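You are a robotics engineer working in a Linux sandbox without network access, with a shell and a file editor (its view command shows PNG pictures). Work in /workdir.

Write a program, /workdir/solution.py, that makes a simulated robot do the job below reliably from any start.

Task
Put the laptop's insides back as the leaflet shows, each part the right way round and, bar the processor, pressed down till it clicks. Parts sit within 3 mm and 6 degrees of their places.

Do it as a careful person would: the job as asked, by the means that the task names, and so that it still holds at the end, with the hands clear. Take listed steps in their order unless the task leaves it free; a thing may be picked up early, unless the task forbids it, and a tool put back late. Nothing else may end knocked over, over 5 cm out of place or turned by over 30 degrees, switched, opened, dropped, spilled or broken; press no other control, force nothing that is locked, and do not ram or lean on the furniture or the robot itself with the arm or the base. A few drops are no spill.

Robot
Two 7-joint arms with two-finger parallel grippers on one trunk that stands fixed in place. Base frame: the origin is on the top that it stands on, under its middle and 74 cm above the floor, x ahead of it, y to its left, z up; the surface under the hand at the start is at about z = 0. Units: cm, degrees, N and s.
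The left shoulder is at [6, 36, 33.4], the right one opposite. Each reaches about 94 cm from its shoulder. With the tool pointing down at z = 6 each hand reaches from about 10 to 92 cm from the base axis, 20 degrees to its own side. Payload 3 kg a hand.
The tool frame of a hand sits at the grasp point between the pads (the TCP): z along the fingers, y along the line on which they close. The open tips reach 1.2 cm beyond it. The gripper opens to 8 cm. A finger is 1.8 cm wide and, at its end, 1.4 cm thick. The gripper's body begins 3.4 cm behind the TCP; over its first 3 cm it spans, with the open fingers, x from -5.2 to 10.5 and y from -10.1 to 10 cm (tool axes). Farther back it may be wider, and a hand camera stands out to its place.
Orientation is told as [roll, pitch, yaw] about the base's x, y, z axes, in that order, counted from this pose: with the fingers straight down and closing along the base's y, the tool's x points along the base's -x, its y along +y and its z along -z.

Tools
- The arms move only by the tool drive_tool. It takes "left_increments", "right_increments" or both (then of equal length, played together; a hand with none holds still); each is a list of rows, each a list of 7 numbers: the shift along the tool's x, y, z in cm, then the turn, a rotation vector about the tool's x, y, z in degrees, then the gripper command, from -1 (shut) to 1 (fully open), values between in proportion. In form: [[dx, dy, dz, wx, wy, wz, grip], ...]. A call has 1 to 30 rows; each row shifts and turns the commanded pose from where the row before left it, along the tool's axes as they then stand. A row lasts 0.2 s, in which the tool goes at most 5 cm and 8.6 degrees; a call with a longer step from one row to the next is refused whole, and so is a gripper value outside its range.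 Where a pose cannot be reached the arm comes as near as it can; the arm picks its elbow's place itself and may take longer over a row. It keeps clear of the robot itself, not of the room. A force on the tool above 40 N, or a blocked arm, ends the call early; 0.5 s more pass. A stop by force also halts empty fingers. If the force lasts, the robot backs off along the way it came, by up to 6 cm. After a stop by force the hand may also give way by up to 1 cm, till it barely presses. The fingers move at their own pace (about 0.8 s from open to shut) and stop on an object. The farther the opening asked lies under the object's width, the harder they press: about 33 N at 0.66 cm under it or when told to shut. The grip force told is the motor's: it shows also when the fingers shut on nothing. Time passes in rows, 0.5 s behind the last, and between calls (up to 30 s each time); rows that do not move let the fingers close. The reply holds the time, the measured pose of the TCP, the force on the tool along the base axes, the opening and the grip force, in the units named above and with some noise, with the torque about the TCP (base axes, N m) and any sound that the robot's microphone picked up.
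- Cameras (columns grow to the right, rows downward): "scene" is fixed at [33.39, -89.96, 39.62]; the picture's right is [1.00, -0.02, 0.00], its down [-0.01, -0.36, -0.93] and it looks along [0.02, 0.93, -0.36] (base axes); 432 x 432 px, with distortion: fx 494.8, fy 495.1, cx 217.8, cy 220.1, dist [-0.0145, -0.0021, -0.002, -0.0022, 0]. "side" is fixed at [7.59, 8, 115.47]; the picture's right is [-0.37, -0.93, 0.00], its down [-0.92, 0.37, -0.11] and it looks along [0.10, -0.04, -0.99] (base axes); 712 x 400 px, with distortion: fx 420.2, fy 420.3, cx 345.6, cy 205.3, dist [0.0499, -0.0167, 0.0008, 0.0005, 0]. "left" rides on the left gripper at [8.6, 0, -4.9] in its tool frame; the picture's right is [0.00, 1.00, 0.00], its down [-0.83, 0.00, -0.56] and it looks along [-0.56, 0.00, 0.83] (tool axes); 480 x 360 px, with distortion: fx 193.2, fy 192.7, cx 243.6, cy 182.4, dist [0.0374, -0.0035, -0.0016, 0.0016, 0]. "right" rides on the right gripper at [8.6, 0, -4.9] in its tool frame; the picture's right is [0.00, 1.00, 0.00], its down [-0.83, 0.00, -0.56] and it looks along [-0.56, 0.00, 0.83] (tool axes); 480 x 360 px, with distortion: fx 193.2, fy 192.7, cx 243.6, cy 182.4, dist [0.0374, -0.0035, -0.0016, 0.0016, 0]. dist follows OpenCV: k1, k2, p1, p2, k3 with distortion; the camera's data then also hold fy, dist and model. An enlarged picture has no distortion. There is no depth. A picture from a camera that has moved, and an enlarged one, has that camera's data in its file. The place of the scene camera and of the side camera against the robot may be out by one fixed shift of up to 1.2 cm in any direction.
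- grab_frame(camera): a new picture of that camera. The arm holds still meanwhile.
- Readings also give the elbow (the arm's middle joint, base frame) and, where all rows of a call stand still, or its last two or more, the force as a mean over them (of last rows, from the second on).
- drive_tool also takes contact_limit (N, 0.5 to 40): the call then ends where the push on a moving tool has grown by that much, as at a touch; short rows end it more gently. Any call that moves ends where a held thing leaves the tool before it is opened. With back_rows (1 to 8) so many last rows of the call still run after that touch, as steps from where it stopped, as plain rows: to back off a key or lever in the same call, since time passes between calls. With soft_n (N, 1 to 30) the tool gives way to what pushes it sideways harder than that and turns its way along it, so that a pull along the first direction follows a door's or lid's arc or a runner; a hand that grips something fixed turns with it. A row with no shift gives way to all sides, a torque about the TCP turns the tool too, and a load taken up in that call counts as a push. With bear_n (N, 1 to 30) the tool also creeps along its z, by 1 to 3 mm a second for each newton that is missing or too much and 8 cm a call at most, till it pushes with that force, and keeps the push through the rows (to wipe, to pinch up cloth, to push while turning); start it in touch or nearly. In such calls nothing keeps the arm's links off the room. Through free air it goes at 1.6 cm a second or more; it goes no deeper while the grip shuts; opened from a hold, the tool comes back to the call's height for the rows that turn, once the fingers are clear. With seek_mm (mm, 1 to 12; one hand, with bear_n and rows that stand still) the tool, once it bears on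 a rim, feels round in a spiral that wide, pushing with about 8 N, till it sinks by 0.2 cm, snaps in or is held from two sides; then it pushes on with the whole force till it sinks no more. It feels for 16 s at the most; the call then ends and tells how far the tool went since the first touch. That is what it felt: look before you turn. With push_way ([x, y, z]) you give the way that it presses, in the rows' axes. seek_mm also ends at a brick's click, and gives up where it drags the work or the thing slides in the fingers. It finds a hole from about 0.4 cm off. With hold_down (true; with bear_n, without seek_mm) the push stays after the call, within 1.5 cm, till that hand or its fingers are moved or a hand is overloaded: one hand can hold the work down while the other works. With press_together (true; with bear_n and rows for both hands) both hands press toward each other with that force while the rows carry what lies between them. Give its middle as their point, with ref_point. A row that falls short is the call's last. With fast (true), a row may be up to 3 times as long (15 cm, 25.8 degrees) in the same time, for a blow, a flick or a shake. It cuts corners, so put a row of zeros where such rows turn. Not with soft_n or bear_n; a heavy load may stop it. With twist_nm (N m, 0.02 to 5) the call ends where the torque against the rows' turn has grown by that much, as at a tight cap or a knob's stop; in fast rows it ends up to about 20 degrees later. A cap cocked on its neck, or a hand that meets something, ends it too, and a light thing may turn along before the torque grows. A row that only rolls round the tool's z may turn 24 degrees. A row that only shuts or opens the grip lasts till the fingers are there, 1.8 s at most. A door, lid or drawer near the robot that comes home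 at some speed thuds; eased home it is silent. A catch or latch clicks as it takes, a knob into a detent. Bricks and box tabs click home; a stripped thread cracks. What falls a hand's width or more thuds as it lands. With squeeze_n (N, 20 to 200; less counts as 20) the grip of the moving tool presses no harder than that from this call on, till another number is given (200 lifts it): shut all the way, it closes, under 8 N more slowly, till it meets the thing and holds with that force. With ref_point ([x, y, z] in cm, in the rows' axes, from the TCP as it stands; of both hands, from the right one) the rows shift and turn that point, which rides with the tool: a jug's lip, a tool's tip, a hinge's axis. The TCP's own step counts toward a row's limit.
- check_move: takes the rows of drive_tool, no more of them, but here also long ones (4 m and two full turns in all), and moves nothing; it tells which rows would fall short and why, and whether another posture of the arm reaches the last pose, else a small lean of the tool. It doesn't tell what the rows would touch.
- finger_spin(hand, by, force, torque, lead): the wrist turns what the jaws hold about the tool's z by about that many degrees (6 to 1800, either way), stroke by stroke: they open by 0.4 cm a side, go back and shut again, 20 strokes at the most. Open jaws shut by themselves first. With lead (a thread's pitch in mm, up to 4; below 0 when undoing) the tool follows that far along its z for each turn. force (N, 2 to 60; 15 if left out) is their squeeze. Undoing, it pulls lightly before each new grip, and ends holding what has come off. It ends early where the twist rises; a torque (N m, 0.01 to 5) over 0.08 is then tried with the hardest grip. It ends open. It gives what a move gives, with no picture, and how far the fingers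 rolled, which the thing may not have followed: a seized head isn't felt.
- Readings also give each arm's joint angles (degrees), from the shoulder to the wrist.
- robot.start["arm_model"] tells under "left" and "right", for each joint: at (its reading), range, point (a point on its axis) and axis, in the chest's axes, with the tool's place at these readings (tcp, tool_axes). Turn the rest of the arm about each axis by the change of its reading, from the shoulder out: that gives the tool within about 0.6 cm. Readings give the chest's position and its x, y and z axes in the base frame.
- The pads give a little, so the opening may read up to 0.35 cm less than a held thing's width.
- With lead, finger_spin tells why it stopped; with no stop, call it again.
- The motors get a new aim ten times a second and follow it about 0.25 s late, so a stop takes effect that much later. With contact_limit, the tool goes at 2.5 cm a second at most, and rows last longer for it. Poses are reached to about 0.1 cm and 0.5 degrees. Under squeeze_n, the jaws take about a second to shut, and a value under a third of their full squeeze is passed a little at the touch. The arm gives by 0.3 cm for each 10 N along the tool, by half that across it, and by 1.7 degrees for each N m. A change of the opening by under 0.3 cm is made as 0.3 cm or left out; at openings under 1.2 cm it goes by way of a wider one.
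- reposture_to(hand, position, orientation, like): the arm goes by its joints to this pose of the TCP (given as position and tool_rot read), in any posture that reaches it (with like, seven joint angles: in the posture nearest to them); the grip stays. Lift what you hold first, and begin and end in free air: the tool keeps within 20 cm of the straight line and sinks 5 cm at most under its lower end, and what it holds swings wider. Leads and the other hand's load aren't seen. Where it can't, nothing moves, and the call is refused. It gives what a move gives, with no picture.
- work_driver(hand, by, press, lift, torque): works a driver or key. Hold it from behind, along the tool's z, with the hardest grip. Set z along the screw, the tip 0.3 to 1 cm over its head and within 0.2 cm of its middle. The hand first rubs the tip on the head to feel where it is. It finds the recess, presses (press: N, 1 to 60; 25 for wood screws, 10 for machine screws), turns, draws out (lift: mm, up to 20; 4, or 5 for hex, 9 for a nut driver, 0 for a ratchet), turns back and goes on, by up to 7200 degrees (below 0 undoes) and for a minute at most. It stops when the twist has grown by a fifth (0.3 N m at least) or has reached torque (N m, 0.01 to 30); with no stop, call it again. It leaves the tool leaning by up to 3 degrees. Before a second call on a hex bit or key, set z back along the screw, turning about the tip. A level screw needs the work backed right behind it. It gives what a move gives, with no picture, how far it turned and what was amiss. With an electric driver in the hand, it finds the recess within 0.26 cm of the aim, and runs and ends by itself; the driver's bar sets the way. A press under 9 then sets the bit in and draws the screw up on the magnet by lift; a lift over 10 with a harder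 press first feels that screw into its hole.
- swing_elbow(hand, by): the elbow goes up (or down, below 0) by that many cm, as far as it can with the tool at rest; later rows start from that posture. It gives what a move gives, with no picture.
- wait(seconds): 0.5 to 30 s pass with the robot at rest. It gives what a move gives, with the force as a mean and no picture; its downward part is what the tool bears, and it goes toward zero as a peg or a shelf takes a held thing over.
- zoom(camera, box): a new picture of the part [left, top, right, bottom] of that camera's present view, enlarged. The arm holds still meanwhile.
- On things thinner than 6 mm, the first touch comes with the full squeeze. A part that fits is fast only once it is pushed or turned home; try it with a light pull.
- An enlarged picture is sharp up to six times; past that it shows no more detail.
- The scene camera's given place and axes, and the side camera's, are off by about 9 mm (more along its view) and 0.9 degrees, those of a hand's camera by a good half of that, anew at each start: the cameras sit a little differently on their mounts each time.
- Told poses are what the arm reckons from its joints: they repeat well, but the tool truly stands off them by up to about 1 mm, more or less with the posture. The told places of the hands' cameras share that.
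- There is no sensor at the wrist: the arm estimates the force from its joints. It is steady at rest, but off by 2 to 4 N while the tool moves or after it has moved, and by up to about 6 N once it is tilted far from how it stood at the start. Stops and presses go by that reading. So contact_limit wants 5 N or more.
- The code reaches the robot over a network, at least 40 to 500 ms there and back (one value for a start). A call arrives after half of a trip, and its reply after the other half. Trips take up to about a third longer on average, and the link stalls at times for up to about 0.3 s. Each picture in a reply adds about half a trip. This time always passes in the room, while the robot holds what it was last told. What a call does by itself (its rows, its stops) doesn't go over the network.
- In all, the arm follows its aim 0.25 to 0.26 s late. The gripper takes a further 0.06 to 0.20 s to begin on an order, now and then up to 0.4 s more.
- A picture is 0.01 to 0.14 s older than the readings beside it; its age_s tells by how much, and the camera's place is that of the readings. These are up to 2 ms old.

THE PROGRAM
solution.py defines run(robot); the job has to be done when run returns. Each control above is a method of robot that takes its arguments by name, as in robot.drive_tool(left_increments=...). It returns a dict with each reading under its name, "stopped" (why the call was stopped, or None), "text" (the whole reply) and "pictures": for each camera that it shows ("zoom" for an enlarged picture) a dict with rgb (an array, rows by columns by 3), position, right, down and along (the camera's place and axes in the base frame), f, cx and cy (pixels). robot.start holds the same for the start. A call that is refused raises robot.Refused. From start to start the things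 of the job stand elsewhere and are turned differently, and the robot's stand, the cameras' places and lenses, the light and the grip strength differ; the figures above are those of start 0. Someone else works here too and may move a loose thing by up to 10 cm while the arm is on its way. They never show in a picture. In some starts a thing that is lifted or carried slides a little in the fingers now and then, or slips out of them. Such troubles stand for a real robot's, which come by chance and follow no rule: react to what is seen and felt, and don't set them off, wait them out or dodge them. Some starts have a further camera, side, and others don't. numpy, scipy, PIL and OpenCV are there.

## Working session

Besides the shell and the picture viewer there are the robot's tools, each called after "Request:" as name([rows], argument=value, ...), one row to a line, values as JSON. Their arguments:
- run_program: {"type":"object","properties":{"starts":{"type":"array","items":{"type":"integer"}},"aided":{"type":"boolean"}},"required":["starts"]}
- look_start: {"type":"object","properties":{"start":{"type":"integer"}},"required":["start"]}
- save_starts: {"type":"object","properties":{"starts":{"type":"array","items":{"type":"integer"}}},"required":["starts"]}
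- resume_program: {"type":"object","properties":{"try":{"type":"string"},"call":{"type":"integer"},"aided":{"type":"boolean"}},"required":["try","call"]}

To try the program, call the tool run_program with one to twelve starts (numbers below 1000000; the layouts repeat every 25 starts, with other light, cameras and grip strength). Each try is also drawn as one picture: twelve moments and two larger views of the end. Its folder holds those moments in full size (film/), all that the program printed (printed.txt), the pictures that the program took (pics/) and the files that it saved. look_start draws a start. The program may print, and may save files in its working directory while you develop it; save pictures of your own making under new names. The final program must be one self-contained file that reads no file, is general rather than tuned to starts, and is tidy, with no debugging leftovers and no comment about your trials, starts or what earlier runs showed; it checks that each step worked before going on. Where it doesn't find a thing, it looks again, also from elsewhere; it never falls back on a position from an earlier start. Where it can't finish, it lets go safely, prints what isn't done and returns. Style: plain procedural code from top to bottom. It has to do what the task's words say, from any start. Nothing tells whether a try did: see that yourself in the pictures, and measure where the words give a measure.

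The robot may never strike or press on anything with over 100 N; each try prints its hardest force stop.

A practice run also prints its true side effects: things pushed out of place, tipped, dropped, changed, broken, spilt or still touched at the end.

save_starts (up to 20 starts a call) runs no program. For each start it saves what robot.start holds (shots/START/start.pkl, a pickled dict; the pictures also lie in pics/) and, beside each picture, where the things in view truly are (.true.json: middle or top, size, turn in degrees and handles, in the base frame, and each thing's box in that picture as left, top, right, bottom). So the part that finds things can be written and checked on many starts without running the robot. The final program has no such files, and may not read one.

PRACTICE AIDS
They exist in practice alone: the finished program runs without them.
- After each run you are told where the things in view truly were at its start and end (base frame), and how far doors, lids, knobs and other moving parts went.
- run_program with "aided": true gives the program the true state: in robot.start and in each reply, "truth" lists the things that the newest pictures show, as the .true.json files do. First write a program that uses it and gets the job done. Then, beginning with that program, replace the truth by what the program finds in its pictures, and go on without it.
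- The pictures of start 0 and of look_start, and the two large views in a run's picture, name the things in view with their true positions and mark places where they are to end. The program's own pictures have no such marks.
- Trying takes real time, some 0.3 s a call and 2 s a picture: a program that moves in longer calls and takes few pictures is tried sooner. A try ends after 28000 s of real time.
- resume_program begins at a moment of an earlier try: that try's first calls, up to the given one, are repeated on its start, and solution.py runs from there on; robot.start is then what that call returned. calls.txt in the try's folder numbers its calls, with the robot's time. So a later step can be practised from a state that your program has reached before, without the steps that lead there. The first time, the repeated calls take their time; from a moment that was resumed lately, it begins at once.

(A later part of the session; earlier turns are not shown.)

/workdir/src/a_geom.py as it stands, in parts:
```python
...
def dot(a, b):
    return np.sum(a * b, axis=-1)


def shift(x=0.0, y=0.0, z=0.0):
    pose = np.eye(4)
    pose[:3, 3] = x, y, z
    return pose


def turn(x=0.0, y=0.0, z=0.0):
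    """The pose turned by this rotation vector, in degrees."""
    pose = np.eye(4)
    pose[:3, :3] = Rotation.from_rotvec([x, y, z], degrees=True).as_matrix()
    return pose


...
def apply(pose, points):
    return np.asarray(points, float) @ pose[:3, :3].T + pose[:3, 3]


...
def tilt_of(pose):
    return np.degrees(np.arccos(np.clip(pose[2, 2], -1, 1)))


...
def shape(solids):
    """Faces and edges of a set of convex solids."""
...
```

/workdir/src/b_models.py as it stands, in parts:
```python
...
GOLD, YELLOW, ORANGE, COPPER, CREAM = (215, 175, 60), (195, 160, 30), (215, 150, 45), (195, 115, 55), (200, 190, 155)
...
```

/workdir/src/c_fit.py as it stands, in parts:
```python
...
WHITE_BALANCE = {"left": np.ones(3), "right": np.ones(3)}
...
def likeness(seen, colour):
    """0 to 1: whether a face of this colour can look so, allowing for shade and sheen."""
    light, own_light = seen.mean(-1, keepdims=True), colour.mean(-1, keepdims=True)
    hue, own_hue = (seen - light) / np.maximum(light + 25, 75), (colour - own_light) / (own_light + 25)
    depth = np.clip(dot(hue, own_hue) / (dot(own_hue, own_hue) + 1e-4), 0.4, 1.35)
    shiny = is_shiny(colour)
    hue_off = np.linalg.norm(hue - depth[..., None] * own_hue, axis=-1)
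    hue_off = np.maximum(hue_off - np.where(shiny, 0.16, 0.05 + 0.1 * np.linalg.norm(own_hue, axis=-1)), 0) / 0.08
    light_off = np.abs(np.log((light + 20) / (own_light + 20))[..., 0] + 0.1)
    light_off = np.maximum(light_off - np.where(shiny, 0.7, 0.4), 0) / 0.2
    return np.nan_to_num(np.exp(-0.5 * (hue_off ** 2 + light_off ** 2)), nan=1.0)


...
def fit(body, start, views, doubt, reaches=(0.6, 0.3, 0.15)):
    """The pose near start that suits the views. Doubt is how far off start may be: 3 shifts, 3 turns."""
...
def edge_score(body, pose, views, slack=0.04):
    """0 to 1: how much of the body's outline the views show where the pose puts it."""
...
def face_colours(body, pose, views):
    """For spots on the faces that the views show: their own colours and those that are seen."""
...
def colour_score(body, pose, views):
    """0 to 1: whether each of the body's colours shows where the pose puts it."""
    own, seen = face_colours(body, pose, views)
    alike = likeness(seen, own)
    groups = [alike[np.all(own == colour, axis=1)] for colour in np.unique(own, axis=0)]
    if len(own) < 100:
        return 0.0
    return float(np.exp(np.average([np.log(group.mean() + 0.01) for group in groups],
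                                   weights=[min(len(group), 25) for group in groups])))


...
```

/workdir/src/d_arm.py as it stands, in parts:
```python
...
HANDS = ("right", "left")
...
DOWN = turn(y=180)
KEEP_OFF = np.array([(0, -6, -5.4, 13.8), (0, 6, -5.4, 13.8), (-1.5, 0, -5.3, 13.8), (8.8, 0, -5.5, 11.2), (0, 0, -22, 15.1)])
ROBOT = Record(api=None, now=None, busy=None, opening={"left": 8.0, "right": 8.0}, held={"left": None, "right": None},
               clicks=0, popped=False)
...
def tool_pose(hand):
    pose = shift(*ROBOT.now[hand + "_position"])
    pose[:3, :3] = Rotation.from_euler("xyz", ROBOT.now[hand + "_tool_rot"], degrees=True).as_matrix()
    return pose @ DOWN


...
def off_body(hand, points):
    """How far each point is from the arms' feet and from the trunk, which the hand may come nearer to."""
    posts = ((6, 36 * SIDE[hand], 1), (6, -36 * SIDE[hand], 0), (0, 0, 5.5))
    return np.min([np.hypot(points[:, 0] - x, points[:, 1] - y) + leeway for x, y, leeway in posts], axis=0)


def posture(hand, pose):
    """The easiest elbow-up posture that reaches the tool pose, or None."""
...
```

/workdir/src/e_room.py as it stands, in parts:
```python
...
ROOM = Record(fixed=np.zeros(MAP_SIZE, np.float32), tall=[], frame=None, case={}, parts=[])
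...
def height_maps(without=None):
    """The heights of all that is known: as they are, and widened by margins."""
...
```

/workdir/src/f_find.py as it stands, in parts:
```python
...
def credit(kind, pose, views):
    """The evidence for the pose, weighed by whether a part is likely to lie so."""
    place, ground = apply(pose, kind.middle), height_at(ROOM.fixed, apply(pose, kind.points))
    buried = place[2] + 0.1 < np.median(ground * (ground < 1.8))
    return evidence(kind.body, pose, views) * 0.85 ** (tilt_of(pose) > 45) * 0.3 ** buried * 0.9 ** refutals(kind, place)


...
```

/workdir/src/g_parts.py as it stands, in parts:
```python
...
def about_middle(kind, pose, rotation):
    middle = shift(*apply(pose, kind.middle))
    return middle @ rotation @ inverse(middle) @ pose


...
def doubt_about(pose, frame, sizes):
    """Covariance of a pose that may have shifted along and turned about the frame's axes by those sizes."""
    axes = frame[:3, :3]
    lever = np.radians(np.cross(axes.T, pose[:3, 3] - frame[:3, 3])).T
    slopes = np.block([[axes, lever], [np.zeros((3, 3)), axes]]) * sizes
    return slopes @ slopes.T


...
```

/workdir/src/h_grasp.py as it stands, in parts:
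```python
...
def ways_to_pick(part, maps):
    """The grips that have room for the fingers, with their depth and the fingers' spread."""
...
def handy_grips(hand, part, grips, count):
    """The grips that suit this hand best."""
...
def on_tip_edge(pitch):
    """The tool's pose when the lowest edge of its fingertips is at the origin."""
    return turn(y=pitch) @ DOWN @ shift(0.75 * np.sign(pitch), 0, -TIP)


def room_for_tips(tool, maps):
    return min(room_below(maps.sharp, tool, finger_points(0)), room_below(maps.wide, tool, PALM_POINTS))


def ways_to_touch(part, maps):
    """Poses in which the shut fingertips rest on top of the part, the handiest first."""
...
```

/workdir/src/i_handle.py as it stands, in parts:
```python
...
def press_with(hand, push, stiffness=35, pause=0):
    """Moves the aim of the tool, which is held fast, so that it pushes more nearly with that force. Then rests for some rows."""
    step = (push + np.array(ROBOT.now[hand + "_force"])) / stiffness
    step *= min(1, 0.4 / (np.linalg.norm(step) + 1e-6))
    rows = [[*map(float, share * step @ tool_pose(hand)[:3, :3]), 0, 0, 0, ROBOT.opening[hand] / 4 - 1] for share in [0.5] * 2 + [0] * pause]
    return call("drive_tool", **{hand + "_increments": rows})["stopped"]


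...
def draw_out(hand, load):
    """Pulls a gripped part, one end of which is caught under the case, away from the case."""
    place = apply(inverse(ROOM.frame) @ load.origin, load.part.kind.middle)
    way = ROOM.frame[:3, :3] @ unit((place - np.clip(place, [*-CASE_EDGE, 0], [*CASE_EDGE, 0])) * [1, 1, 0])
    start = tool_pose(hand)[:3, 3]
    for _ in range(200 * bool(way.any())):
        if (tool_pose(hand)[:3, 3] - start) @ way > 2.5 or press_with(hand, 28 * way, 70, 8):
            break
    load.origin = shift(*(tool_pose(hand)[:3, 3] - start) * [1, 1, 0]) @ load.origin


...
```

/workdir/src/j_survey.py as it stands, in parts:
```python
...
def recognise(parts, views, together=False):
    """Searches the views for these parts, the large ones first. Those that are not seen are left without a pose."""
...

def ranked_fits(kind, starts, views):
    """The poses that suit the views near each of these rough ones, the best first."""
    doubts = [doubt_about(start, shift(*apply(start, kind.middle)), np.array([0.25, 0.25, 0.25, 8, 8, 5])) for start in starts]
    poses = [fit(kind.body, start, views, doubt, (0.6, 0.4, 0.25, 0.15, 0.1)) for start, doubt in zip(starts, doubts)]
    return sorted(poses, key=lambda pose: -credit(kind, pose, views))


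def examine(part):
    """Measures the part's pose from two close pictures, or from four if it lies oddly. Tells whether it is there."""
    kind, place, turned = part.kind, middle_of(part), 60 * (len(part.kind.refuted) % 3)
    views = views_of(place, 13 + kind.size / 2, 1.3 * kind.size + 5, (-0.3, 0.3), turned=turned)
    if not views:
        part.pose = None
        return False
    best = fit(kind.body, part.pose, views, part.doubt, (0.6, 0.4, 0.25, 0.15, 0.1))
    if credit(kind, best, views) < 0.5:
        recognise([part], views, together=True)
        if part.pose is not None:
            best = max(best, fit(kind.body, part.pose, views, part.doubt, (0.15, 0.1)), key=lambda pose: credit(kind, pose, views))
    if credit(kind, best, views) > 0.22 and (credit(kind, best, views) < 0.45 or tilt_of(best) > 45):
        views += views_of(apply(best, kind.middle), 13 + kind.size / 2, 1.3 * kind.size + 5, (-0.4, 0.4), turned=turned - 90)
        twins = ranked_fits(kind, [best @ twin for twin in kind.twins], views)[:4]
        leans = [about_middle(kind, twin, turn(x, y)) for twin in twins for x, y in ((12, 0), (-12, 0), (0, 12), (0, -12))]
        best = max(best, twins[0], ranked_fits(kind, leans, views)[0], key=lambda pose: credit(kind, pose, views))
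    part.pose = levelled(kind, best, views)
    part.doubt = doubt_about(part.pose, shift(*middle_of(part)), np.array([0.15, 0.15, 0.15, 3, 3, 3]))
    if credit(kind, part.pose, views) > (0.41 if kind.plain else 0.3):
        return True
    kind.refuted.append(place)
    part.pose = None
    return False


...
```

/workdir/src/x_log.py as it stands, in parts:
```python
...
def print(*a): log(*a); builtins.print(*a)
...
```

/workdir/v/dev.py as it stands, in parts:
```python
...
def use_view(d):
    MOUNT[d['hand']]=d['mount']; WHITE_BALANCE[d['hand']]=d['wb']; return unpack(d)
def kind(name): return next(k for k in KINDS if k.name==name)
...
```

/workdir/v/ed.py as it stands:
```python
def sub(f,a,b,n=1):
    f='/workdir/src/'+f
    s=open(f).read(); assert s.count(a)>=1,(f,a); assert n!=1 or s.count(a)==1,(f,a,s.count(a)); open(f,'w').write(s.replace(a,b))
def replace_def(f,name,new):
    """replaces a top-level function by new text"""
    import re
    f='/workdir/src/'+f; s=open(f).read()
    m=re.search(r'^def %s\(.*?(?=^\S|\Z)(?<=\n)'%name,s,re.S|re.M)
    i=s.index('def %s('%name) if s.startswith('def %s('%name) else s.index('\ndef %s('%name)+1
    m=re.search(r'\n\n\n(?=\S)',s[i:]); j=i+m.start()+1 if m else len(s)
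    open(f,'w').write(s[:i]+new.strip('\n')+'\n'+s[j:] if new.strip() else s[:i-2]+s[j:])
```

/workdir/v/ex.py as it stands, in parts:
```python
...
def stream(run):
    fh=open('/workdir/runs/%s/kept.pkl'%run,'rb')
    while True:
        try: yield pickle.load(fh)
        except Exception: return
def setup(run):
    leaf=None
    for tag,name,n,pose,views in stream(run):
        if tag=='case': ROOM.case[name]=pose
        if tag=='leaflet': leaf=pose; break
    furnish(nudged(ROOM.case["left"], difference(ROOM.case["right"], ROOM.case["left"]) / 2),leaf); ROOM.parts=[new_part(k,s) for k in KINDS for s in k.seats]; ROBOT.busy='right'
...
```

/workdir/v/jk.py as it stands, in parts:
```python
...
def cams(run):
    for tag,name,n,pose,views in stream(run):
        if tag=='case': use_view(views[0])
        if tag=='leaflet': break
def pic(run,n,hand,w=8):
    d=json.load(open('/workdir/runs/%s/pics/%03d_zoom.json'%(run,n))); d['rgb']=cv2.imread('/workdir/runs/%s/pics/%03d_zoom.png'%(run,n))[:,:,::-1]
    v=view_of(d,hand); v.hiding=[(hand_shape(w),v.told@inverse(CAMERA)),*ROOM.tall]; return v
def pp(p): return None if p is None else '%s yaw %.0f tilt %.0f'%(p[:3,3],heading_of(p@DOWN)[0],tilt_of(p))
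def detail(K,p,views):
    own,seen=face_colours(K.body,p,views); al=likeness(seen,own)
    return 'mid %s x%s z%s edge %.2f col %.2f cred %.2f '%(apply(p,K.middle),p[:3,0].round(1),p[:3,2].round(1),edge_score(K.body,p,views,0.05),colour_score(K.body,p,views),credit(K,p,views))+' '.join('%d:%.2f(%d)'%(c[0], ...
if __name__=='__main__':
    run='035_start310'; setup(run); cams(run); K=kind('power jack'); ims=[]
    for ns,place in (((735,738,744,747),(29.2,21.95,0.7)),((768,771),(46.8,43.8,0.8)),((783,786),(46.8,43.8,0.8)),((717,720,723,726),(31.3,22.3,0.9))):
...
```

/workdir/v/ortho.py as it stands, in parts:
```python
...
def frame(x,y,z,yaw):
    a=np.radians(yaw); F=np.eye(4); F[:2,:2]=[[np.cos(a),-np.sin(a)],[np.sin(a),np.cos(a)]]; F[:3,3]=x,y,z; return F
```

```bash
cd /workdir && python3 - <<'E'
s=open('v/jk.py').read()
s=s.replace("def pic(run,n,hand,w=8):\n","def pic(run,n,hand,w=8):\n    Z=[int(l.split()[0]) for l in open('/workdir/runs/%s/calls.txt'%run) if 'zoom' in l]; n=sorted(int(os.path.basename(f).split('_')[0]) for f in glob.glob('/workdir/runs/%s/pics/*_zoom.json'%run))[Z.index(n)]\n")
open('v/jk.py','w').write(s)
E
export OMP_NUM_THREADS=1 OPENBLAS_NUM_THREADS=1; time python3 v/jk.py
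```

```text
(735, 738, 744, 747)
   mid [29.44 22.    0.73] x[1.  0.2 0. ] z[-0.2  1.   0.2] edge 0.68 col 0.88 cred 0.52 50:0.73(151) 195:0.99(1974)
   mid [29.33 21.94  0.65] x[-0.   0.1 -1. ] z[ 0.2 -1.  -0.2] edge 0.51 col 0.66 cred 0.34 50:0.31(14) 195:0.96(2177)
   mid [29.43 21.93  0.73] x[ 1.   0.1 -0. ] z[ 0.1 -1.  -0.2] edge 0.53 col 0.67 cred 0.32 50:0.58(29) 195:0.96(2041)
   mid [29.45 21.98  0.64] x[ 1.   0.2 -0.1] z[-0.1  0.  -1. ] edge 0.38 col 0.87 cred 0.27 50:0.89(12) 195:0.90(2081)
   mid [29.29 22.05  0.75] x[ 0.2 -1.   0. ] z[-0. -0. -1.] edge 0.29 col 0.78 cred 0.20 50:0.59(8) 195:0.88(2184)
   mid [29.31 21.94  0.66] x[ 1.  -0.1 -0. ] z[ 0.1  1.  -0.1] edge 0.31 col 0.75 cred 0.20 50:0.53(83) 195:0.97(2073)
(768, 771)
   mid [46.75 43.84  0.86] x[-0.   0.1 -1. ] z[ 1. -0. -0.] edge 0.49 col 1.01 cred 0.26 50:0.00(1) 195:1.00(1194)
   mid [46.91 43.9   0.85] x[ 1.  -0.  -0.1] z[-0.1  0.1 -1. ] edge 0.42 col 0.86 cred 0.34 195:0.94(1199)
   mid [46.82 43.79  0.76] x[ 0.1 -1.   0. ] z[ 0. -0. -1.] edge 0.59 col 0.53 cred 0.32 50:0.20(15) 195:1.00(1181)
   mid [46.84 43.85  0.88] x[ 0.1  0.1 -1. ] z[-1.  -0.1 -0.1] edge 0.43 col 0.72 cred 0.26 50:0.00(1) 195:1.00(1198)
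   mid [46.69 43.89  0.81] x[-1.  -0.1 -0. ] z[-0.   0.1 -1. ] edge 0.36 col 0.70 cred 0.21 50:0.01(1) 195:0.93(1197)
   mid [46.83 43.79  0.76] x[ 0. -1. -0.] z[-0.  0. -1.] edge 0.56 col 0.61 cred 0.27 50:0.32(17) 195:0.99(1182)
(783, 786)
   mid [46.78 43.75  0.72] x[ 0. -1. -0.] z[-0.  0. -1.] edge 0.62 col 0.68 cred 0.35 50:0.01(1) 195:0.99(1199)
   mid [46.78 43.75  0.72] x[ 0. -1. -0.] z[-0.  0. -1.] edge 0.61 col 0.76 cred 0.28 50:0.01(3) 195:0.99(1194)
   mid [46.78 43.9   0.6 ] x[-0.  -0.2 -1. ] z[-0.1  1.  -0.2] edge 0.33 col 0.87 cred 0.25 50:0.01(2) 195:0.99(1196)
   mid [46.78 43.76  0.72] x[-0.  1.  0.] z[-0.  0. -1.] edge 0.59 col 0.84 cred 0.21 50:0.01(5) 195:0.99(1195)
   mid [46.78 43.76  0.73] x[-0.  1. -0.] z[-0. -0. -1.] edge 0.58 col 0.42 cred 0.13 50:0.00(7) 195:0.99(1192)
   mid [46.84 43.73  0.85] x[ 1.  -0.1 -0.2] z[-0.2  0.1 -1. ] edge 0.38 col 0.46 cred 0.12 50:0.04(10) 195:0.97(1188)
(717, 720, 723, 726)
   mid [31.28 22.27  0.87] x[ 0.1  0.3 -1. ] z[0.1 1.  0.3] edge 0.65 col 0.80 cred 0.40 50:0.42(47) 195:0.99(2343)
   mid [31.3  22.28  0.92] x[ 0.   0.3 -1. ] z[0.1 1.  0.3] edge 0.63 col 0.70 cred 0.40 50:0.48(41) 195:0.99(2359)
   mid [31.27 22.17  0.84] x[ 0.   0.1 -1. ] z[-0.1 -1.  -0.1] edge 0.50 col 0.91 cred 0.38 50:0.76(29) 195:0.98(2371)
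   mid [31.28 22.16  0.85] x[ 0.   0.1 -1. ] z[-0.1 -1.  -0.1] edge 0.48 col 0.90 cred 0.36 50:0.78(24) 195:0.98(2374)
   mid [31.31 22.32  0.99] x[ 0.2  1.  -0. ] z[-0. -0. -1.] edge 0.34 col 0.85 cred 0.24 50:0.78(21) 195:0.92(2377)
   mid [31.22 22.02  0.85] x[-0.2 -1.  -0.1] z[-0.  -0.1  1. ] edge 0.31 col 0.64 cred 0.20 50:0.38(550) 195:0.98(1846)
real	0m27.204s
user	0m26.827s
sys	0m0.149s
```

```bash
cd /workdir && ls runs/035_start319/film; tail -3 runs/035_start319/calls.txt; python3 - <<'E'
import cv2,glob
f=sorted(glob.glob('runs/035_start319/film/*'))
im=cv2.imread('runs/035_start319/film.png'); print(im.shape)
cv2.imwrite('/tmp/a.png',im[im.shape[0]*45//100:])
E
```

```text
00_0s.png
01_47s.png
02_98s.png
03_207s.png
04_324s.png
05_501s.png
06_726s.png
07_895s.png
08_1101s.png
09_1429s.png
10_1758s.png
11_2059s.png
1020 2053.9 s drive_tool
1021 2056.5 s drive_tool
1022 2059.1 s drive_tool
(1000, 1280, 3)
```

View /tmp/a.png

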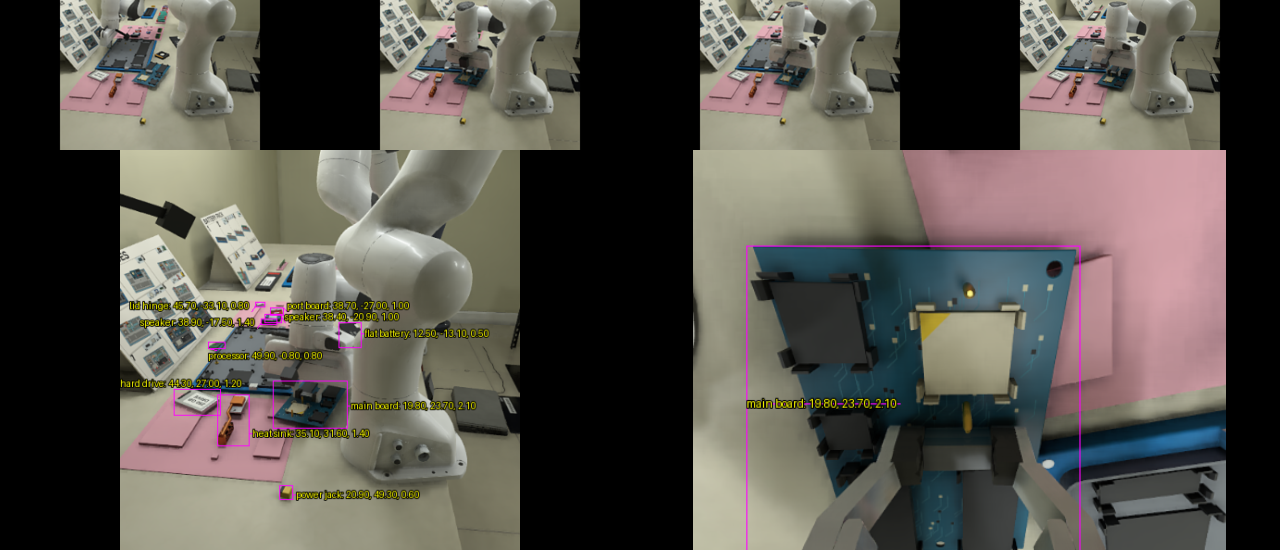

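```bash
cd /workdir && python3 - <<'E'
import sys
sys.path.insert(0,'v')
from ed import *
sub('i_handle.py','''    start = tool_pose(hand)[:3, 3]
    for _ in range(200 * bool(way.any())):
        if (tool_pose(hand)[:3, 3] - start) @ way > 2.5 or press_with(hand, 28 * way, 70, 8):
            break
''','''    start, pulls = tool_pose(hand)[:3, 3], 0
    for _ in range(300 * bool(way.any())):
        pulls = 0 if press_with(hand, 26 * way, 70, 8) else pulls + 1
        if pulls > 3 and np.linalg.norm(ROBOT.now[hand + "_force"]) < 12:
            break
''')
E
cat > /tmp/f1.py <<'E'
exec(open('/workdir/v/jk.py').read().split('\nif __na'+'me__')[0])
run='035_start315'; setup(run)
ROBOT.busy='left'; ROBOT.now={'left_position':[30,30,20],'left_tool_rot':[0,0,0],'right_position':[36,-62,36],'right_tool_rot':[0,0,-40]}
for tag,name,n,pose,views in stream(run):
    if tag=='examine' and 'fan' in name and n==1280: fan=pose
p=ROOM.parts[2]; p.pose=fan; maps=height_maps(p)
T=ways_to_touch(p,maps)
for h in HANDS:
    t=[x for x in T if x.hand==h]; print(h,len(t),[(round(x.cost,1),pp(x.tool@DOWN)) for x in t[:4]])
G=ways_to_pick(p,maps); print(len(G))
for h in HANDS: print(h,[(round(g.cost,1),g.pitch,g.frame[:3,3]) for g in handy_grips(h,p,G,5)])
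for yaw in range(0,360,20):
  for pitch in (33,46,60):
    tool=shift(17.2,29.9,1.1)@turn(z=yaw)@on_tip_edge(pitch)
    r=np.min(off_body('right', apply(tool, KEEP_OFF[:, :3])) - KEEP_OFF[:, 3]); s=posture('right',tool)
    if r>-2: print(yaw,pitch,round(r,1),s and round(s.strain,1),room_for_tips(tool,maps))
E
export OMP_NUM_THREADS=1 OPENBLAS_NUM_THREADS=1; python3 /tmp/f1.py; grep -E "slideplan|touch|  plan" runs/035_start315/log.txt | tail -32 | cut -c1-150 | head -24
```

```text
right 0 []
left 4 [(np.float64(4.8), '[17.23 29.98  2.5 ] yaw 0 tilt 46'), (np.float64(4.9), '[17.15 29.74  2.5 ] yaw -40 tilt 46'), (np.float64(4.9), '[17.21 29.85  2.5 ] yaw -20 tilt 46'), (np.float64(5.0), '[17.05 29.65  2.5 ] yaw -60 tilt 46')]
3
right []
left []
0 46 0.0 1.3 1.089351201813462
0 60 2.5 0.6 -0.2802232202754522
20 33 -1.8 None -31.952437114539705
20 46 -0.6 None 1.0893512018134621
20 60 0.5 None -0.2802232202754533
280 46 -1.0 None 1.089351201813462
280 60 0.1 None 0.5197767916454767
300 33 -1.9 None -31.952437114539702
300 46 0.1 None 1.089351201813462
300 60 2.5 None 0.3197767886652445
320 46 -0.2 1.9 1.0893512018134621
320 60 2.6 1.1 -0.2802232202754533
340 46 -0.2 None 1.0893512018134621
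340 60 2.6 0.0 -0.2802232202754533
   touch [1299 2389s] left [17.16 29.73  2.5 ] yaw -40 tilt 46
  slideplan [1318 2405s] cooling fan ('left', array([ 2.5 , -4.33,  0.  ]))
   touch [1318 2405s] left [17.2  29.87  2.5 ] yaw -20 tilt 46
  slideplan [1337 2421s] cooling fan ('left', array([ 2.5 , -4.33,  0.  ]))
   touch [1337 2421s] left [17.06 29.66  2.5 ] yaw -60 tilt 46
  slideplan [1356 2438s] cooling fan ('left', array([ 2.5 , -4.33,  0.  ]))
   touch [1356 2438s] left [17.23 29.97  2.5 ] yaw 0 tilt 46
  slideplan [1375 2455s] cooling fan ('left', array([ 2.5 , -4.33,  0.  ]))
   touch [1375 2455s] left [17.13 29.73  2.5 ] yaw -40 tilt 46
  slideplan [1394 2471s] cooling fan ('left', array([ 2.5 , -4.33,  0.  ]))
   touch [1394 2471s] left [17.2  29.85  2.5 ] yaw -20 tilt 46
  slideplan [1413 2487s] cooling fan ('left', array([ 2.5 , -4.33,  0.  ]))
   touch [1413 2487s] left [17.04 29.66  2.5 ] yaw -60 tilt 46
  plan [1432 2503s] cooling fan left ASIDE [18.   -0.02  0.  ] yaw 0 tilt 0 w 5.60 [2.4 0.  1.1] pitch 45 depth 1.05 drop 0.00 spread 0.9 cost 8.4
  plan [1433 2503s] cooling fan left ASIDE [18.   -0.02  0.  ] yaw 0 tilt 0 w 5.60 [2.4 0.  1.1] pitch 45 depth 1.05 drop 0.00 spread 0.9 cost 11.9
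  plan [1434 2503s] cooling fan left ASIDE [18.   -0.02  0.  ] yaw 0 tilt 0 w 5.60 [2.4 0.  1.1] pitch 45 depth 1.05 drop 0.00 spread 0.9 cost 15.4
  plan [1435 2503s] cooling fan left ASIDE [18.   -0.02  0.  ] yaw 0 tilt 0 w 5.60 [2.4 0.  1.1] pitch 45 depth 1.05 drop 0.00 spread 0.9 cost 18.9
  plan [1436 2503s] cooling fan left ASIDE [18.   -0.02  0.  ] yaw 0 tilt 0 w 5.60 [2.4 0.  1.1] pitch 45 depth 1.05 drop 0.00 spread 0.9 cost 22.4
  plan [1437 2503s] cooling fan left ASIDE [18.   -0.02  0.  ] yaw 0 tilt 0 w 5.60 [2.4 0.  1.1] pitch 45 depth 1.05 drop 0.00 spread 0.9 cost 25.9
  plan [1438 2503s] cooling fan left ASIDE [18.   -0.02  0.  ] yaw 0 tilt 0 w 5.60 [2.4 0.  1.1] pitch 45 depth 1.05 drop 0.00 spread 0.9 cost 29.4
  plan [1439 2503s] cooling fan left ASIDE [18.   -0.02  0.  ] yaw 0 tilt 0 w 5.60 [2.4 0.  1.1] pitch 45 depth 1.05 drop 0.00 spread 0.9 cost 32.9
  slideplan [1440 2503s] cooling fan None
  slideplan [1448 2512s] cooling fan None
  slideplan [1455 2519s] cooling fan None
```

```bash
cd /workdir && cat > /tmp/j2.py <<'E'
exec(open('/workdir/v/jk.py').read().split('\nif __na'+'me__')[0])
K=kind('power jack')
for run in sorted(os.listdir('runs')):
    if not os.path.exists('runs/%s/kept.pkl'%run) or run<'031': continue
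    for tag,name,n,pose,views in stream(run):
        if tag=='examine' and 'jack' in name and pose is not None:
            V=[use_view(d) for d in views]
            own,seen=face_colours(K.body,pose,V); y=np.all(own==YELLOW,1)
            if y.sum()<100: continue
            light=seen.mean(-1,keepdims=True); hue=(seen-light)/np.maximum(light+25,75); c=np.array(YELLOW,float); oh=(c-c.mean())/(c.mean()+25)
            depth=hue@oh/(oh@oh)
            bg=np.median(V[0].rgb.reshape(-1,3),0)*WHITE_BALANCE[V[0].hand]; bl=bg.mean(); bd=(bg-bl)/max(bl+25,75)@oh/(oh@oh)
            print(run,n,'tilt %.0f'%tilt_of(pose),'depth pct',np.percentile(depth[y],[5,20,50,90]),'bg %.2f'%bd,'%.2f %.2f'%(edge_score(K.body,pose,V,0.05),colour_score(K.body,pose,V)))
            break
E
export OMP_NUM_THREADS=1 OPENBLAS_NUM_THREADS=1; python3 /tmp/j2.py
```

```text
031_start13 585 tilt 84 depth pct [0.04 0.65 0.73 1.01] bg 0.20 0.54 0.92
031_start6 556 tilt 0 depth pct [0.5  0.67 0.72 0.95] bg 0.20 0.70 0.94
032_start104 760 tilt 0 depth pct [0.64 0.74 0.78 0.92] bg 0.17 0.72 0.96
032_start110 623 tilt 90 depth pct [0.31 0.71 0.73 0.81] bg 0.03 0.52 0.92
032_start117 691 tilt 0 depth pct [0.43 0.52 0.74 0.94] bg 0.14 0.73 0.93
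032_start123 575 tilt 0 depth pct [0.45 0.6  0.71 0.85] bg 0.16 0.71 0.94
032_start124 800 tilt 0 depth pct [0.54 0.65 0.68 0.95] bg 0.16 0.64 0.96
033_start203 1378 tilt 0 depth pct [0.53 0.7  0.73 1.04] bg 0.19 0.66 0.94
033_start212 741 tilt 0 depth pct [0.48 0.61 0.67 0.97] bg 0.17 0.63 0.94
033_start216 1184 tilt 0 depth pct [0.53 0.76 0.89 1.01] bg 0.16 0.67 0.93
035_start308 1950 tilt 0 depth pct [0.46 0.67 0.71 0.91] bg 0.13 0.66 0.94
035_start309 1214 tilt 0 depth pct [0.41 0.65 0.69 1.02] bg 0.15 0.57 0.94
035_start310 726 tilt 74 depth pct [0.52 0.71 0.79 0.91] bg 0.06 0.62 0.76
035_start322 810 tilt 0 depth pct [0.49 0.58 0.7  0.85] bg 0.14 0.73 0.94
```

```bash
cd /workdir && python3 - <<'E'
import sys
sys.path.insert(0,'v')
from ed import *
sub('c_fit.py','''    depth = np.clip(dot(hue, own_hue) / (dot(own_hue, own_hue) + 1e-4), 0.4, 1.35)
''','''    palest = np.where(np.all(colour == YELLOW, axis=-1), 0.62, 0.4)  # the table itself is a pale yellow
    depth = np.clip(dot(hue, own_hue) / (dot(own_hue, own_hue) + 1e-4), palest, 1.35)
''')
sub('c_fit.py','weights=[min(len(group), 25) for group in groups]','weights=[np.clip(len(group) - 8, 0, 17) for group in groups]')
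sub('j_survey.py','''def examine(part):''','''def best_twin(kind, pose, views):
    """Of the poses in which the part has much the same outline as in this one, the one that suits the views best."""
    for _ in range(3):
        twins = ranked_fits(kind, [pose @ twin for twin in kind.twins], views)[:4]
        leans = [about_middle(kind, twin, turn(x, y)) for twin in twins for x, y in ((12, 0), (-12, 0), (0, 12), (0, -12))]
        pose = max(pose, twins[0], ranked_fits(kind, leans, views)[0], key=lambda pose: credit(kind, pose, views))
    return pose


def examine(part):''')
sub('j_survey.py','''        twins = ranked_fits(kind, [best @ twin for twin in kind.twins], views)[:4]
        leans = [about_middle(kind, twin, turn(x, y)) for twin in twins for x, y in ((12, 0), (-12, 0), (0, 12), (0, -12))]
        best = max(best, twins[0], ranked_fits(kind, leans, views)[0], key=lambda pose: credit(kind, pose, views))
''','''        best = best_twin(kind, best, views)
''')
E
cat > /tmp/j3.py <<'E'
exec(open('/workdir/v/jk.py').read().split('\nif __na'+'me__')[0])
run='035_start310'; setup(run); cams(run); K=kind('power jack'); part=[p for p in ROOM.parts if p.kind is K][0]
sets=[(735,738,744,747),(768,771),(783,786),(717,720,723,726),(998,1001)]
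ns=sets[int(sys.argv[1])]
for rep in range(3):
    views=[pic(run,n,'left') for n in ns]
    recognise([part],views[:2],together=True); print(ns,'rec',part.pose is not None and detail(K,part.pose,views[:2]))
    if part.pose is not None:
        t=time.time(); b=best_twin(K,part.pose,views); print('      twin',detail(K,b,views),'%.0fs'%(time.time()-t))
E
export OMP_NUM_THREADS=1 OPENBLAS_NUM_THREADS=1; nproc; for i in 0 1 2 3 4; do python3 /tmp/j3.py $i > /tmp/o$i.txt 2>&1 & done; wait; cat /tmp/o[0-4].txt
```

```text
1
(735, 738, 744, 747) rec mid [29.42 22.    0.75] x[1.  0.2 0. ] z[-0.2  1.   0.2] edge 0.68 col 0.88 cred 0.51 50:0.82(74) 195:1.00(860)
      twin mid [29.44 22.    0.73] x[1.  0.2 0. ] z[-0.2  1.   0.2] edge 0.67 col 0.89 cred 0.51 50:0.74(158) 195:0.99(1960) 56s
(735, 738, 744, 747) rec mid [29.42 22.    0.75] x[1.  0.2 0. ] z[-0.2  1.   0.2] edge 0.68 col 0.87 cred 0.53 50:0.84(78) 195:1.00(805)
      twin mid [29.44 22.    0.73] x[1.  0.2 0. ] z[-0.2  1.   0.2] edge 0.67 col 0.87 cred 0.49 50:0.77(146) 195:0.99(1982) 50s
(735, 738, 744, 747) rec mid [29.37 22.    0.81] x[ 0.   0.1 -1. ] z[0.9 0.5 0. ] edge 0.25 col 0.90 cred 0.18 50:0.71(8) 195:0.89(958)
      twin mid [29.44 22.    0.73] x[ 1.   0.2 -0. ] z[-0.2  1.   0.2] edge 0.67 col 0.89 cred 0.50 50:0.77(155) 195:0.99(1961) 20s
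(768, 771) rec mid [46.81 43.79  0.76] x[ 0.1 -1.  -0. ] z[ 0.  0. -1.] edge 0.57 col 0.76 cred 0.39 50:0.30(12) 195:0.99(1184)
      twin mid [46.83 43.8   0.74] x[-0.   0.2 -1. ] z[ 0.  -1.  -0.2] edge 0.56 col 1.00 cred 0.48 50:0.00(3) 195:0.99(1188) 31s
(768, 771) rec mid [46.83 43.79  0.76] x[ 0. -1. -0.] z[-0.  0. -1.] edge 0.56 col 0.92 cred 0.44 50:0.20(11) 195:0.99(1186)
      twin mid [46.82 43.79  0.84] x[ 0.  -0.8 -0.5] z[-0.   0.5 -0.8] edge 0.62 col 0.99 cred 0.53 195:0.98(1199) 30s
(768, 771) rec mid [46.82 43.79  0.76] x[ 0.1 -1.  -0. ] z[ 0.  0. -1.] edge 0.57 col 1.00 cred 0.36 50:0.18(19) 195:0.99(1180)
      twin mid [46.81 43.74  0.61] x[ 0.  -1.  -0.1] z[-0.   0.1 -1. ] edge 0.57 col 0.46 cred 0.48 50:0.09(5) 195:0.97(1195) 31s
(783, 786) rec mid [46.78 43.76  0.72] x[-0.  1.  0.] z[-0.  0. -1.] edge 0.56 col 0.98 cred 0.36 50:0.00(12) 195:0.97(1188)
      twin mid [46.78 43.75  0.72] x[ 0. -1. -0.] z[-0.  0. -1.] edge 0.59 col 0.98 cred 0.49 50:0.01(5) 195:0.97(1191) 31s
(783, 786) rec mid [46.78 43.76  0.72] x[-0.  1.  0.] z[-0.  0. -1.] edge 0.56 col 0.98 cred 0.47 50:0.00(11) 195:0.97(1188)
      twin mid [46.78 43.75  0.72] x[ 0. -1. -0.] z[-0.  0. -1.] edge 0.59 col 0.99 cred 0.49 50:0.05(3) 195:0.97(1196) 31s
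(783, 786) rec mid [46.78 43.76  0.72] x[-0.  1.  0.] z[-0.  0. -1.] edge 0.56 col 0.62 cred 0.46 50:0.00(4) 195:0.98(1196)
      twin mid [46.78 43.75  0.72] x[ 0. -1. -0.] z[-0.  0. -1.] edge 0.60 col 0.98 cred 0.50 50:0.01(2) 195:0.98(1197) 31s
(717, 720, 723, 726) rec mid [31.26 22.15  0.82] x[ 0.   0.1 -1. ] z[-0.1 -1.  -0.1] edge 0.52 col 0.91 cred 0.41 50:0.70(14) 195:0.93(1183)
      twin mid [31.31 22.29  0.94] x[ 0.1  0.4 -0.9] z[-0.1 -0.9 -0.4] edge 0.51 col 0.97 cred 0.42 195:0.96(2394) 58s
(717, 720, 723, 726) rec mid [31.26 22.15  0.82] x[ 0.   0.1 -1. ] z[-0.1 -1.  -0.1] edge 0.52 col 0.91 cred 0.41 50:0.72(14) 195:0.93(1183)
      twin mid [31.28 22.25  0.88] x[ 0.1  0.3 -1. ] z[-0.1 -1.  -0.3] edge 0.56 col 0.90 cred 0.47 50:0.23(1) 195:0.96(2387) 49s
(717, 720, 723, 726) rec mid [31.25 22.15  0.82] x[ 0.   0.1 -1. ] z[-0.1 -1.  -0.1] edge 0.51 col 0.88 cred 0.39 50:0.75(18) 195:0.94(1179)
      twin mid [31.28 22.25  0.88] x[ 0.1  0.3 -1. ] z[-0.1 -1.  -0.3] edge 0.56 col 0.89 cred 0.24 50:0.36(2) 195:0.96(2384) 22s
(998, 1001) rec mid [46.79 43.78  0.72] x[-0.  1. -0.] z[-0. -0. -1.] edge 0.58 col 0.99 cred 0.38 50:0.00(7) 195:0.98(1193)
      twin mid [46.79 43.78  0.72] x[-0.  1. -0.] z[-0. -0. -1.] edge 0.59 col 0.78 cred 0.50 50:0.00(7) 195:0.99(1192) 31s
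(998, 1001) rec mid [46.79 43.78  0.72] x[-0.  1. -0.] z[-0. -0. -1.] edge 0.58 col 0.78 cred 0.49 50:0.00(7) 195:0.99(1193)
      twin mid [46.79 43.78  0.72] x[-0.  1. -0.] z[-0. -0. -1.] edge 0.59 col 0.99 cred 0.50 50:0.00(7) 195:0.99(1193) 32s
(998, 1001) rec mid [46.79 43.78  0.72] x[-0.  1. -0.] z[-0. -0. -1.] edge 0.58 col 0.77 cred 0.49 50:0.00(4) 195:0.98(1195)
      twin mid [46.79 43.77  0.71] x[ 0. -1. -0.] z[-0.  0. -1.] edge 0.59 col 0.99 cred 0.50 50:0.02(4) 195:0.98(1196) 31s
```

```bash
cd /workdir && python3 - <<'E'
import sys
sys.path.insert(0,'v')
from ed import *
sub('c_fit.py','weights=[np.clip(len(group) - 8, 0, 17) for group in groups]','weights=[np.clip(len(group) / len(own) - 0.012, 0, 0.02) for group in groups]')
replace_def('j_survey.py','ranked_fits','''def ranked_fits(kind, starts, views):
    """The poses that suit the views near each of these rough ones, the best first. Every spot that looks wrong counts."""
    found = []
    for start in starts:
        doubt = doubt_about(start, shift(*apply(start, kind.middle)), np.array([0.25, 0.25, 0.25, 8, 8, 5]))
        pose = fit(kind.body, start, views, doubt, (0.6, 0.4, 0.25, 0.15, 0.1))
        own, seen = face_colours(kind.body, pose, views)
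        found.append(Record(pose=pose, merit=credit(kind, pose, views) * (likeness(seen, own).sum() / (len(own) + 1)) ** 6))
    return sorted(found, key=lambda fitted: -fitted.merit)
''')
replace_def('j_survey.py','best_twin','''def best_twin(kind, pose, views):
    """Of the poses in which the part has much the same outline as in this one, the one that suits the views best."""
    found = []
    for _ in range(2):
        twins = ranked_fits(kind, [pose @ twin for twin in kind.twins], views)[:4]
        leans = [about_middle(kind, twin.pose, turn(x, y)) for twin in twins for x, y in ((12, 0), (-12, 0), (0, 12), (0, -12))]
        found += twins + ranked_fits(kind, leans, views)
        pose = max(found, key=lambda fitted: fitted.merit).pose
    return pose
''')
E
export OMP_NUM_THREADS=1 OPENBLAS_NUM_THREADS=1; for i in 0 1 3; do python3 /tmp/j3.py $i; done
```

```text
(735, 738, 744, 747) rec mid [29.42 22.    0.75] x[1.  0.2 0. ] z[-0.2  1.   0.2] edge 0.68 col 0.88 cred 0.51 50:0.82(74) 195:1.00(860)
      twin mid [29.44 22.    0.73] x[ 1.   0.2 -0. ] z[-0.2  1.   0.2] edge 0.67 col 0.87 cred 0.50 50:0.72(134) 195:0.99(1988) 15s
(735, 738, 744, 747) rec mid [29.41 21.86  0.55] x[1.  0.1 0. ] z[ 0.   0.2 -1. ] edge 0.40 col 0.90 cred 0.30 195:0.88(884)
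      twin mid [29.44 22.    0.73] x[ 1.   0.2 -0. ] z[-0.2  1.   0.2] edge 0.67 col 0.88 cred 0.49 50:0.77(140) 195:0.99(1959) 15s
(735, 738, 744, 747) rec mid [29.35 22.05  0.57] x[ 1.   0.1 -0. ] z[-0.1  1.  -0. ] edge 0.35 col 0.84 cred 0.27 50:0.73(54) 195:0.94(954)
      twin mid [29.44 22.    0.73] x[1.  0.2 0. ] z[-0.2  1.   0.2] edge 0.67 col 0.88 cred 0.49 50:0.78(162) 195:0.99(1913) 14s
(768, 771) rec mid [46.82 44.06  0.49] x[ 0.  0. -1.] z[-0.  1.  0.] edge 0.49 col 0.70 cred 0.18 50:0.07(19) 195:0.97(1178)
      twin mid [46.82 43.68  0.41] x[-0.   0.4 -0.9] z[ 0.  -0.9 -0.4] edge 0.55 col 0.99 cred 0.47 195:0.99(1198) 8s
(768, 771) rec mid [46.82 43.79  0.76] x[ 0.1 -1.  -0. ] z[ 0.  0. -1.] edge 0.57 col 1.00 cred 0.47 50:0.24(18) 195:0.99(1179)
      twin mid [46.81 43.79  0.76] x[ 0. -1.  0.] z[ 0.  0. -1.] edge 0.57 col 1.00 cred 0.49 50:0.09(11) 195:0.99(1186) 8s
(768, 771) rec mid [46.82 44.02  0.5 ] x[ 0. -0. -1.] z[-0.  1. -0.] edge 0.49 col 1.00 cred 0.22 50:0.05(22) 195:0.99(1177)
      twin mid [46.83 43.79  0.76] x[ 0. -1. -0.] z[-0.  0. -1.] edge 0.55 col 1.00 cred 0.47 50:0.18(9) 195:0.98(1190) 8s
(717, 720, 723, 726) rec mid [31.26 22.15  0.82] x[ 0.   0.1 -1. ] z[-0.1 -1.  -0.1] edge 0.52 col 0.95 cred 0.41 50:0.70(14) 195:0.93(1183)
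      twin mid [31.3  22.28  0.92] x[ 0.   0.3 -1. ] z[0.1 1.  0.3] edge 0.61 col 0.89 cred 0.48 50:0.53(59) 195:0.98(2338) 15s
(717, 720, 723, 726) rec mid [31.26 22.15  0.83] x[ 0.   0.1 -1. ] z[-0.1 -1.  -0.1] edge 0.52 col 0.95 cred 0.41 50:0.76(20) 195:0.94(1179)
      twin mid [31.28 22.27  0.88] x[ 0.1  0.3 -1. ] z[0.1 1.  0.3] edge 0.64 col 0.73 cred 0.43 50:0.53(62) 195:0.97(2329) 15s
(717, 720, 723, 726) rec mid [31.21 22.02  0.97] x[-0.2 -0.9 -0.4] z[-0.  -0.4  0.9] edge 0.43 col 0.75 cred 0.33 50:0.52(243) 195:0.98(957)
      twin mid [31.3  22.28  0.91] x[ 0.   0.3 -1. ] z[0.1 1.  0.3] edge 0.62 col 0.77 cred 0.44 50:0.53(48) 195:0.98(2350) 16s
```

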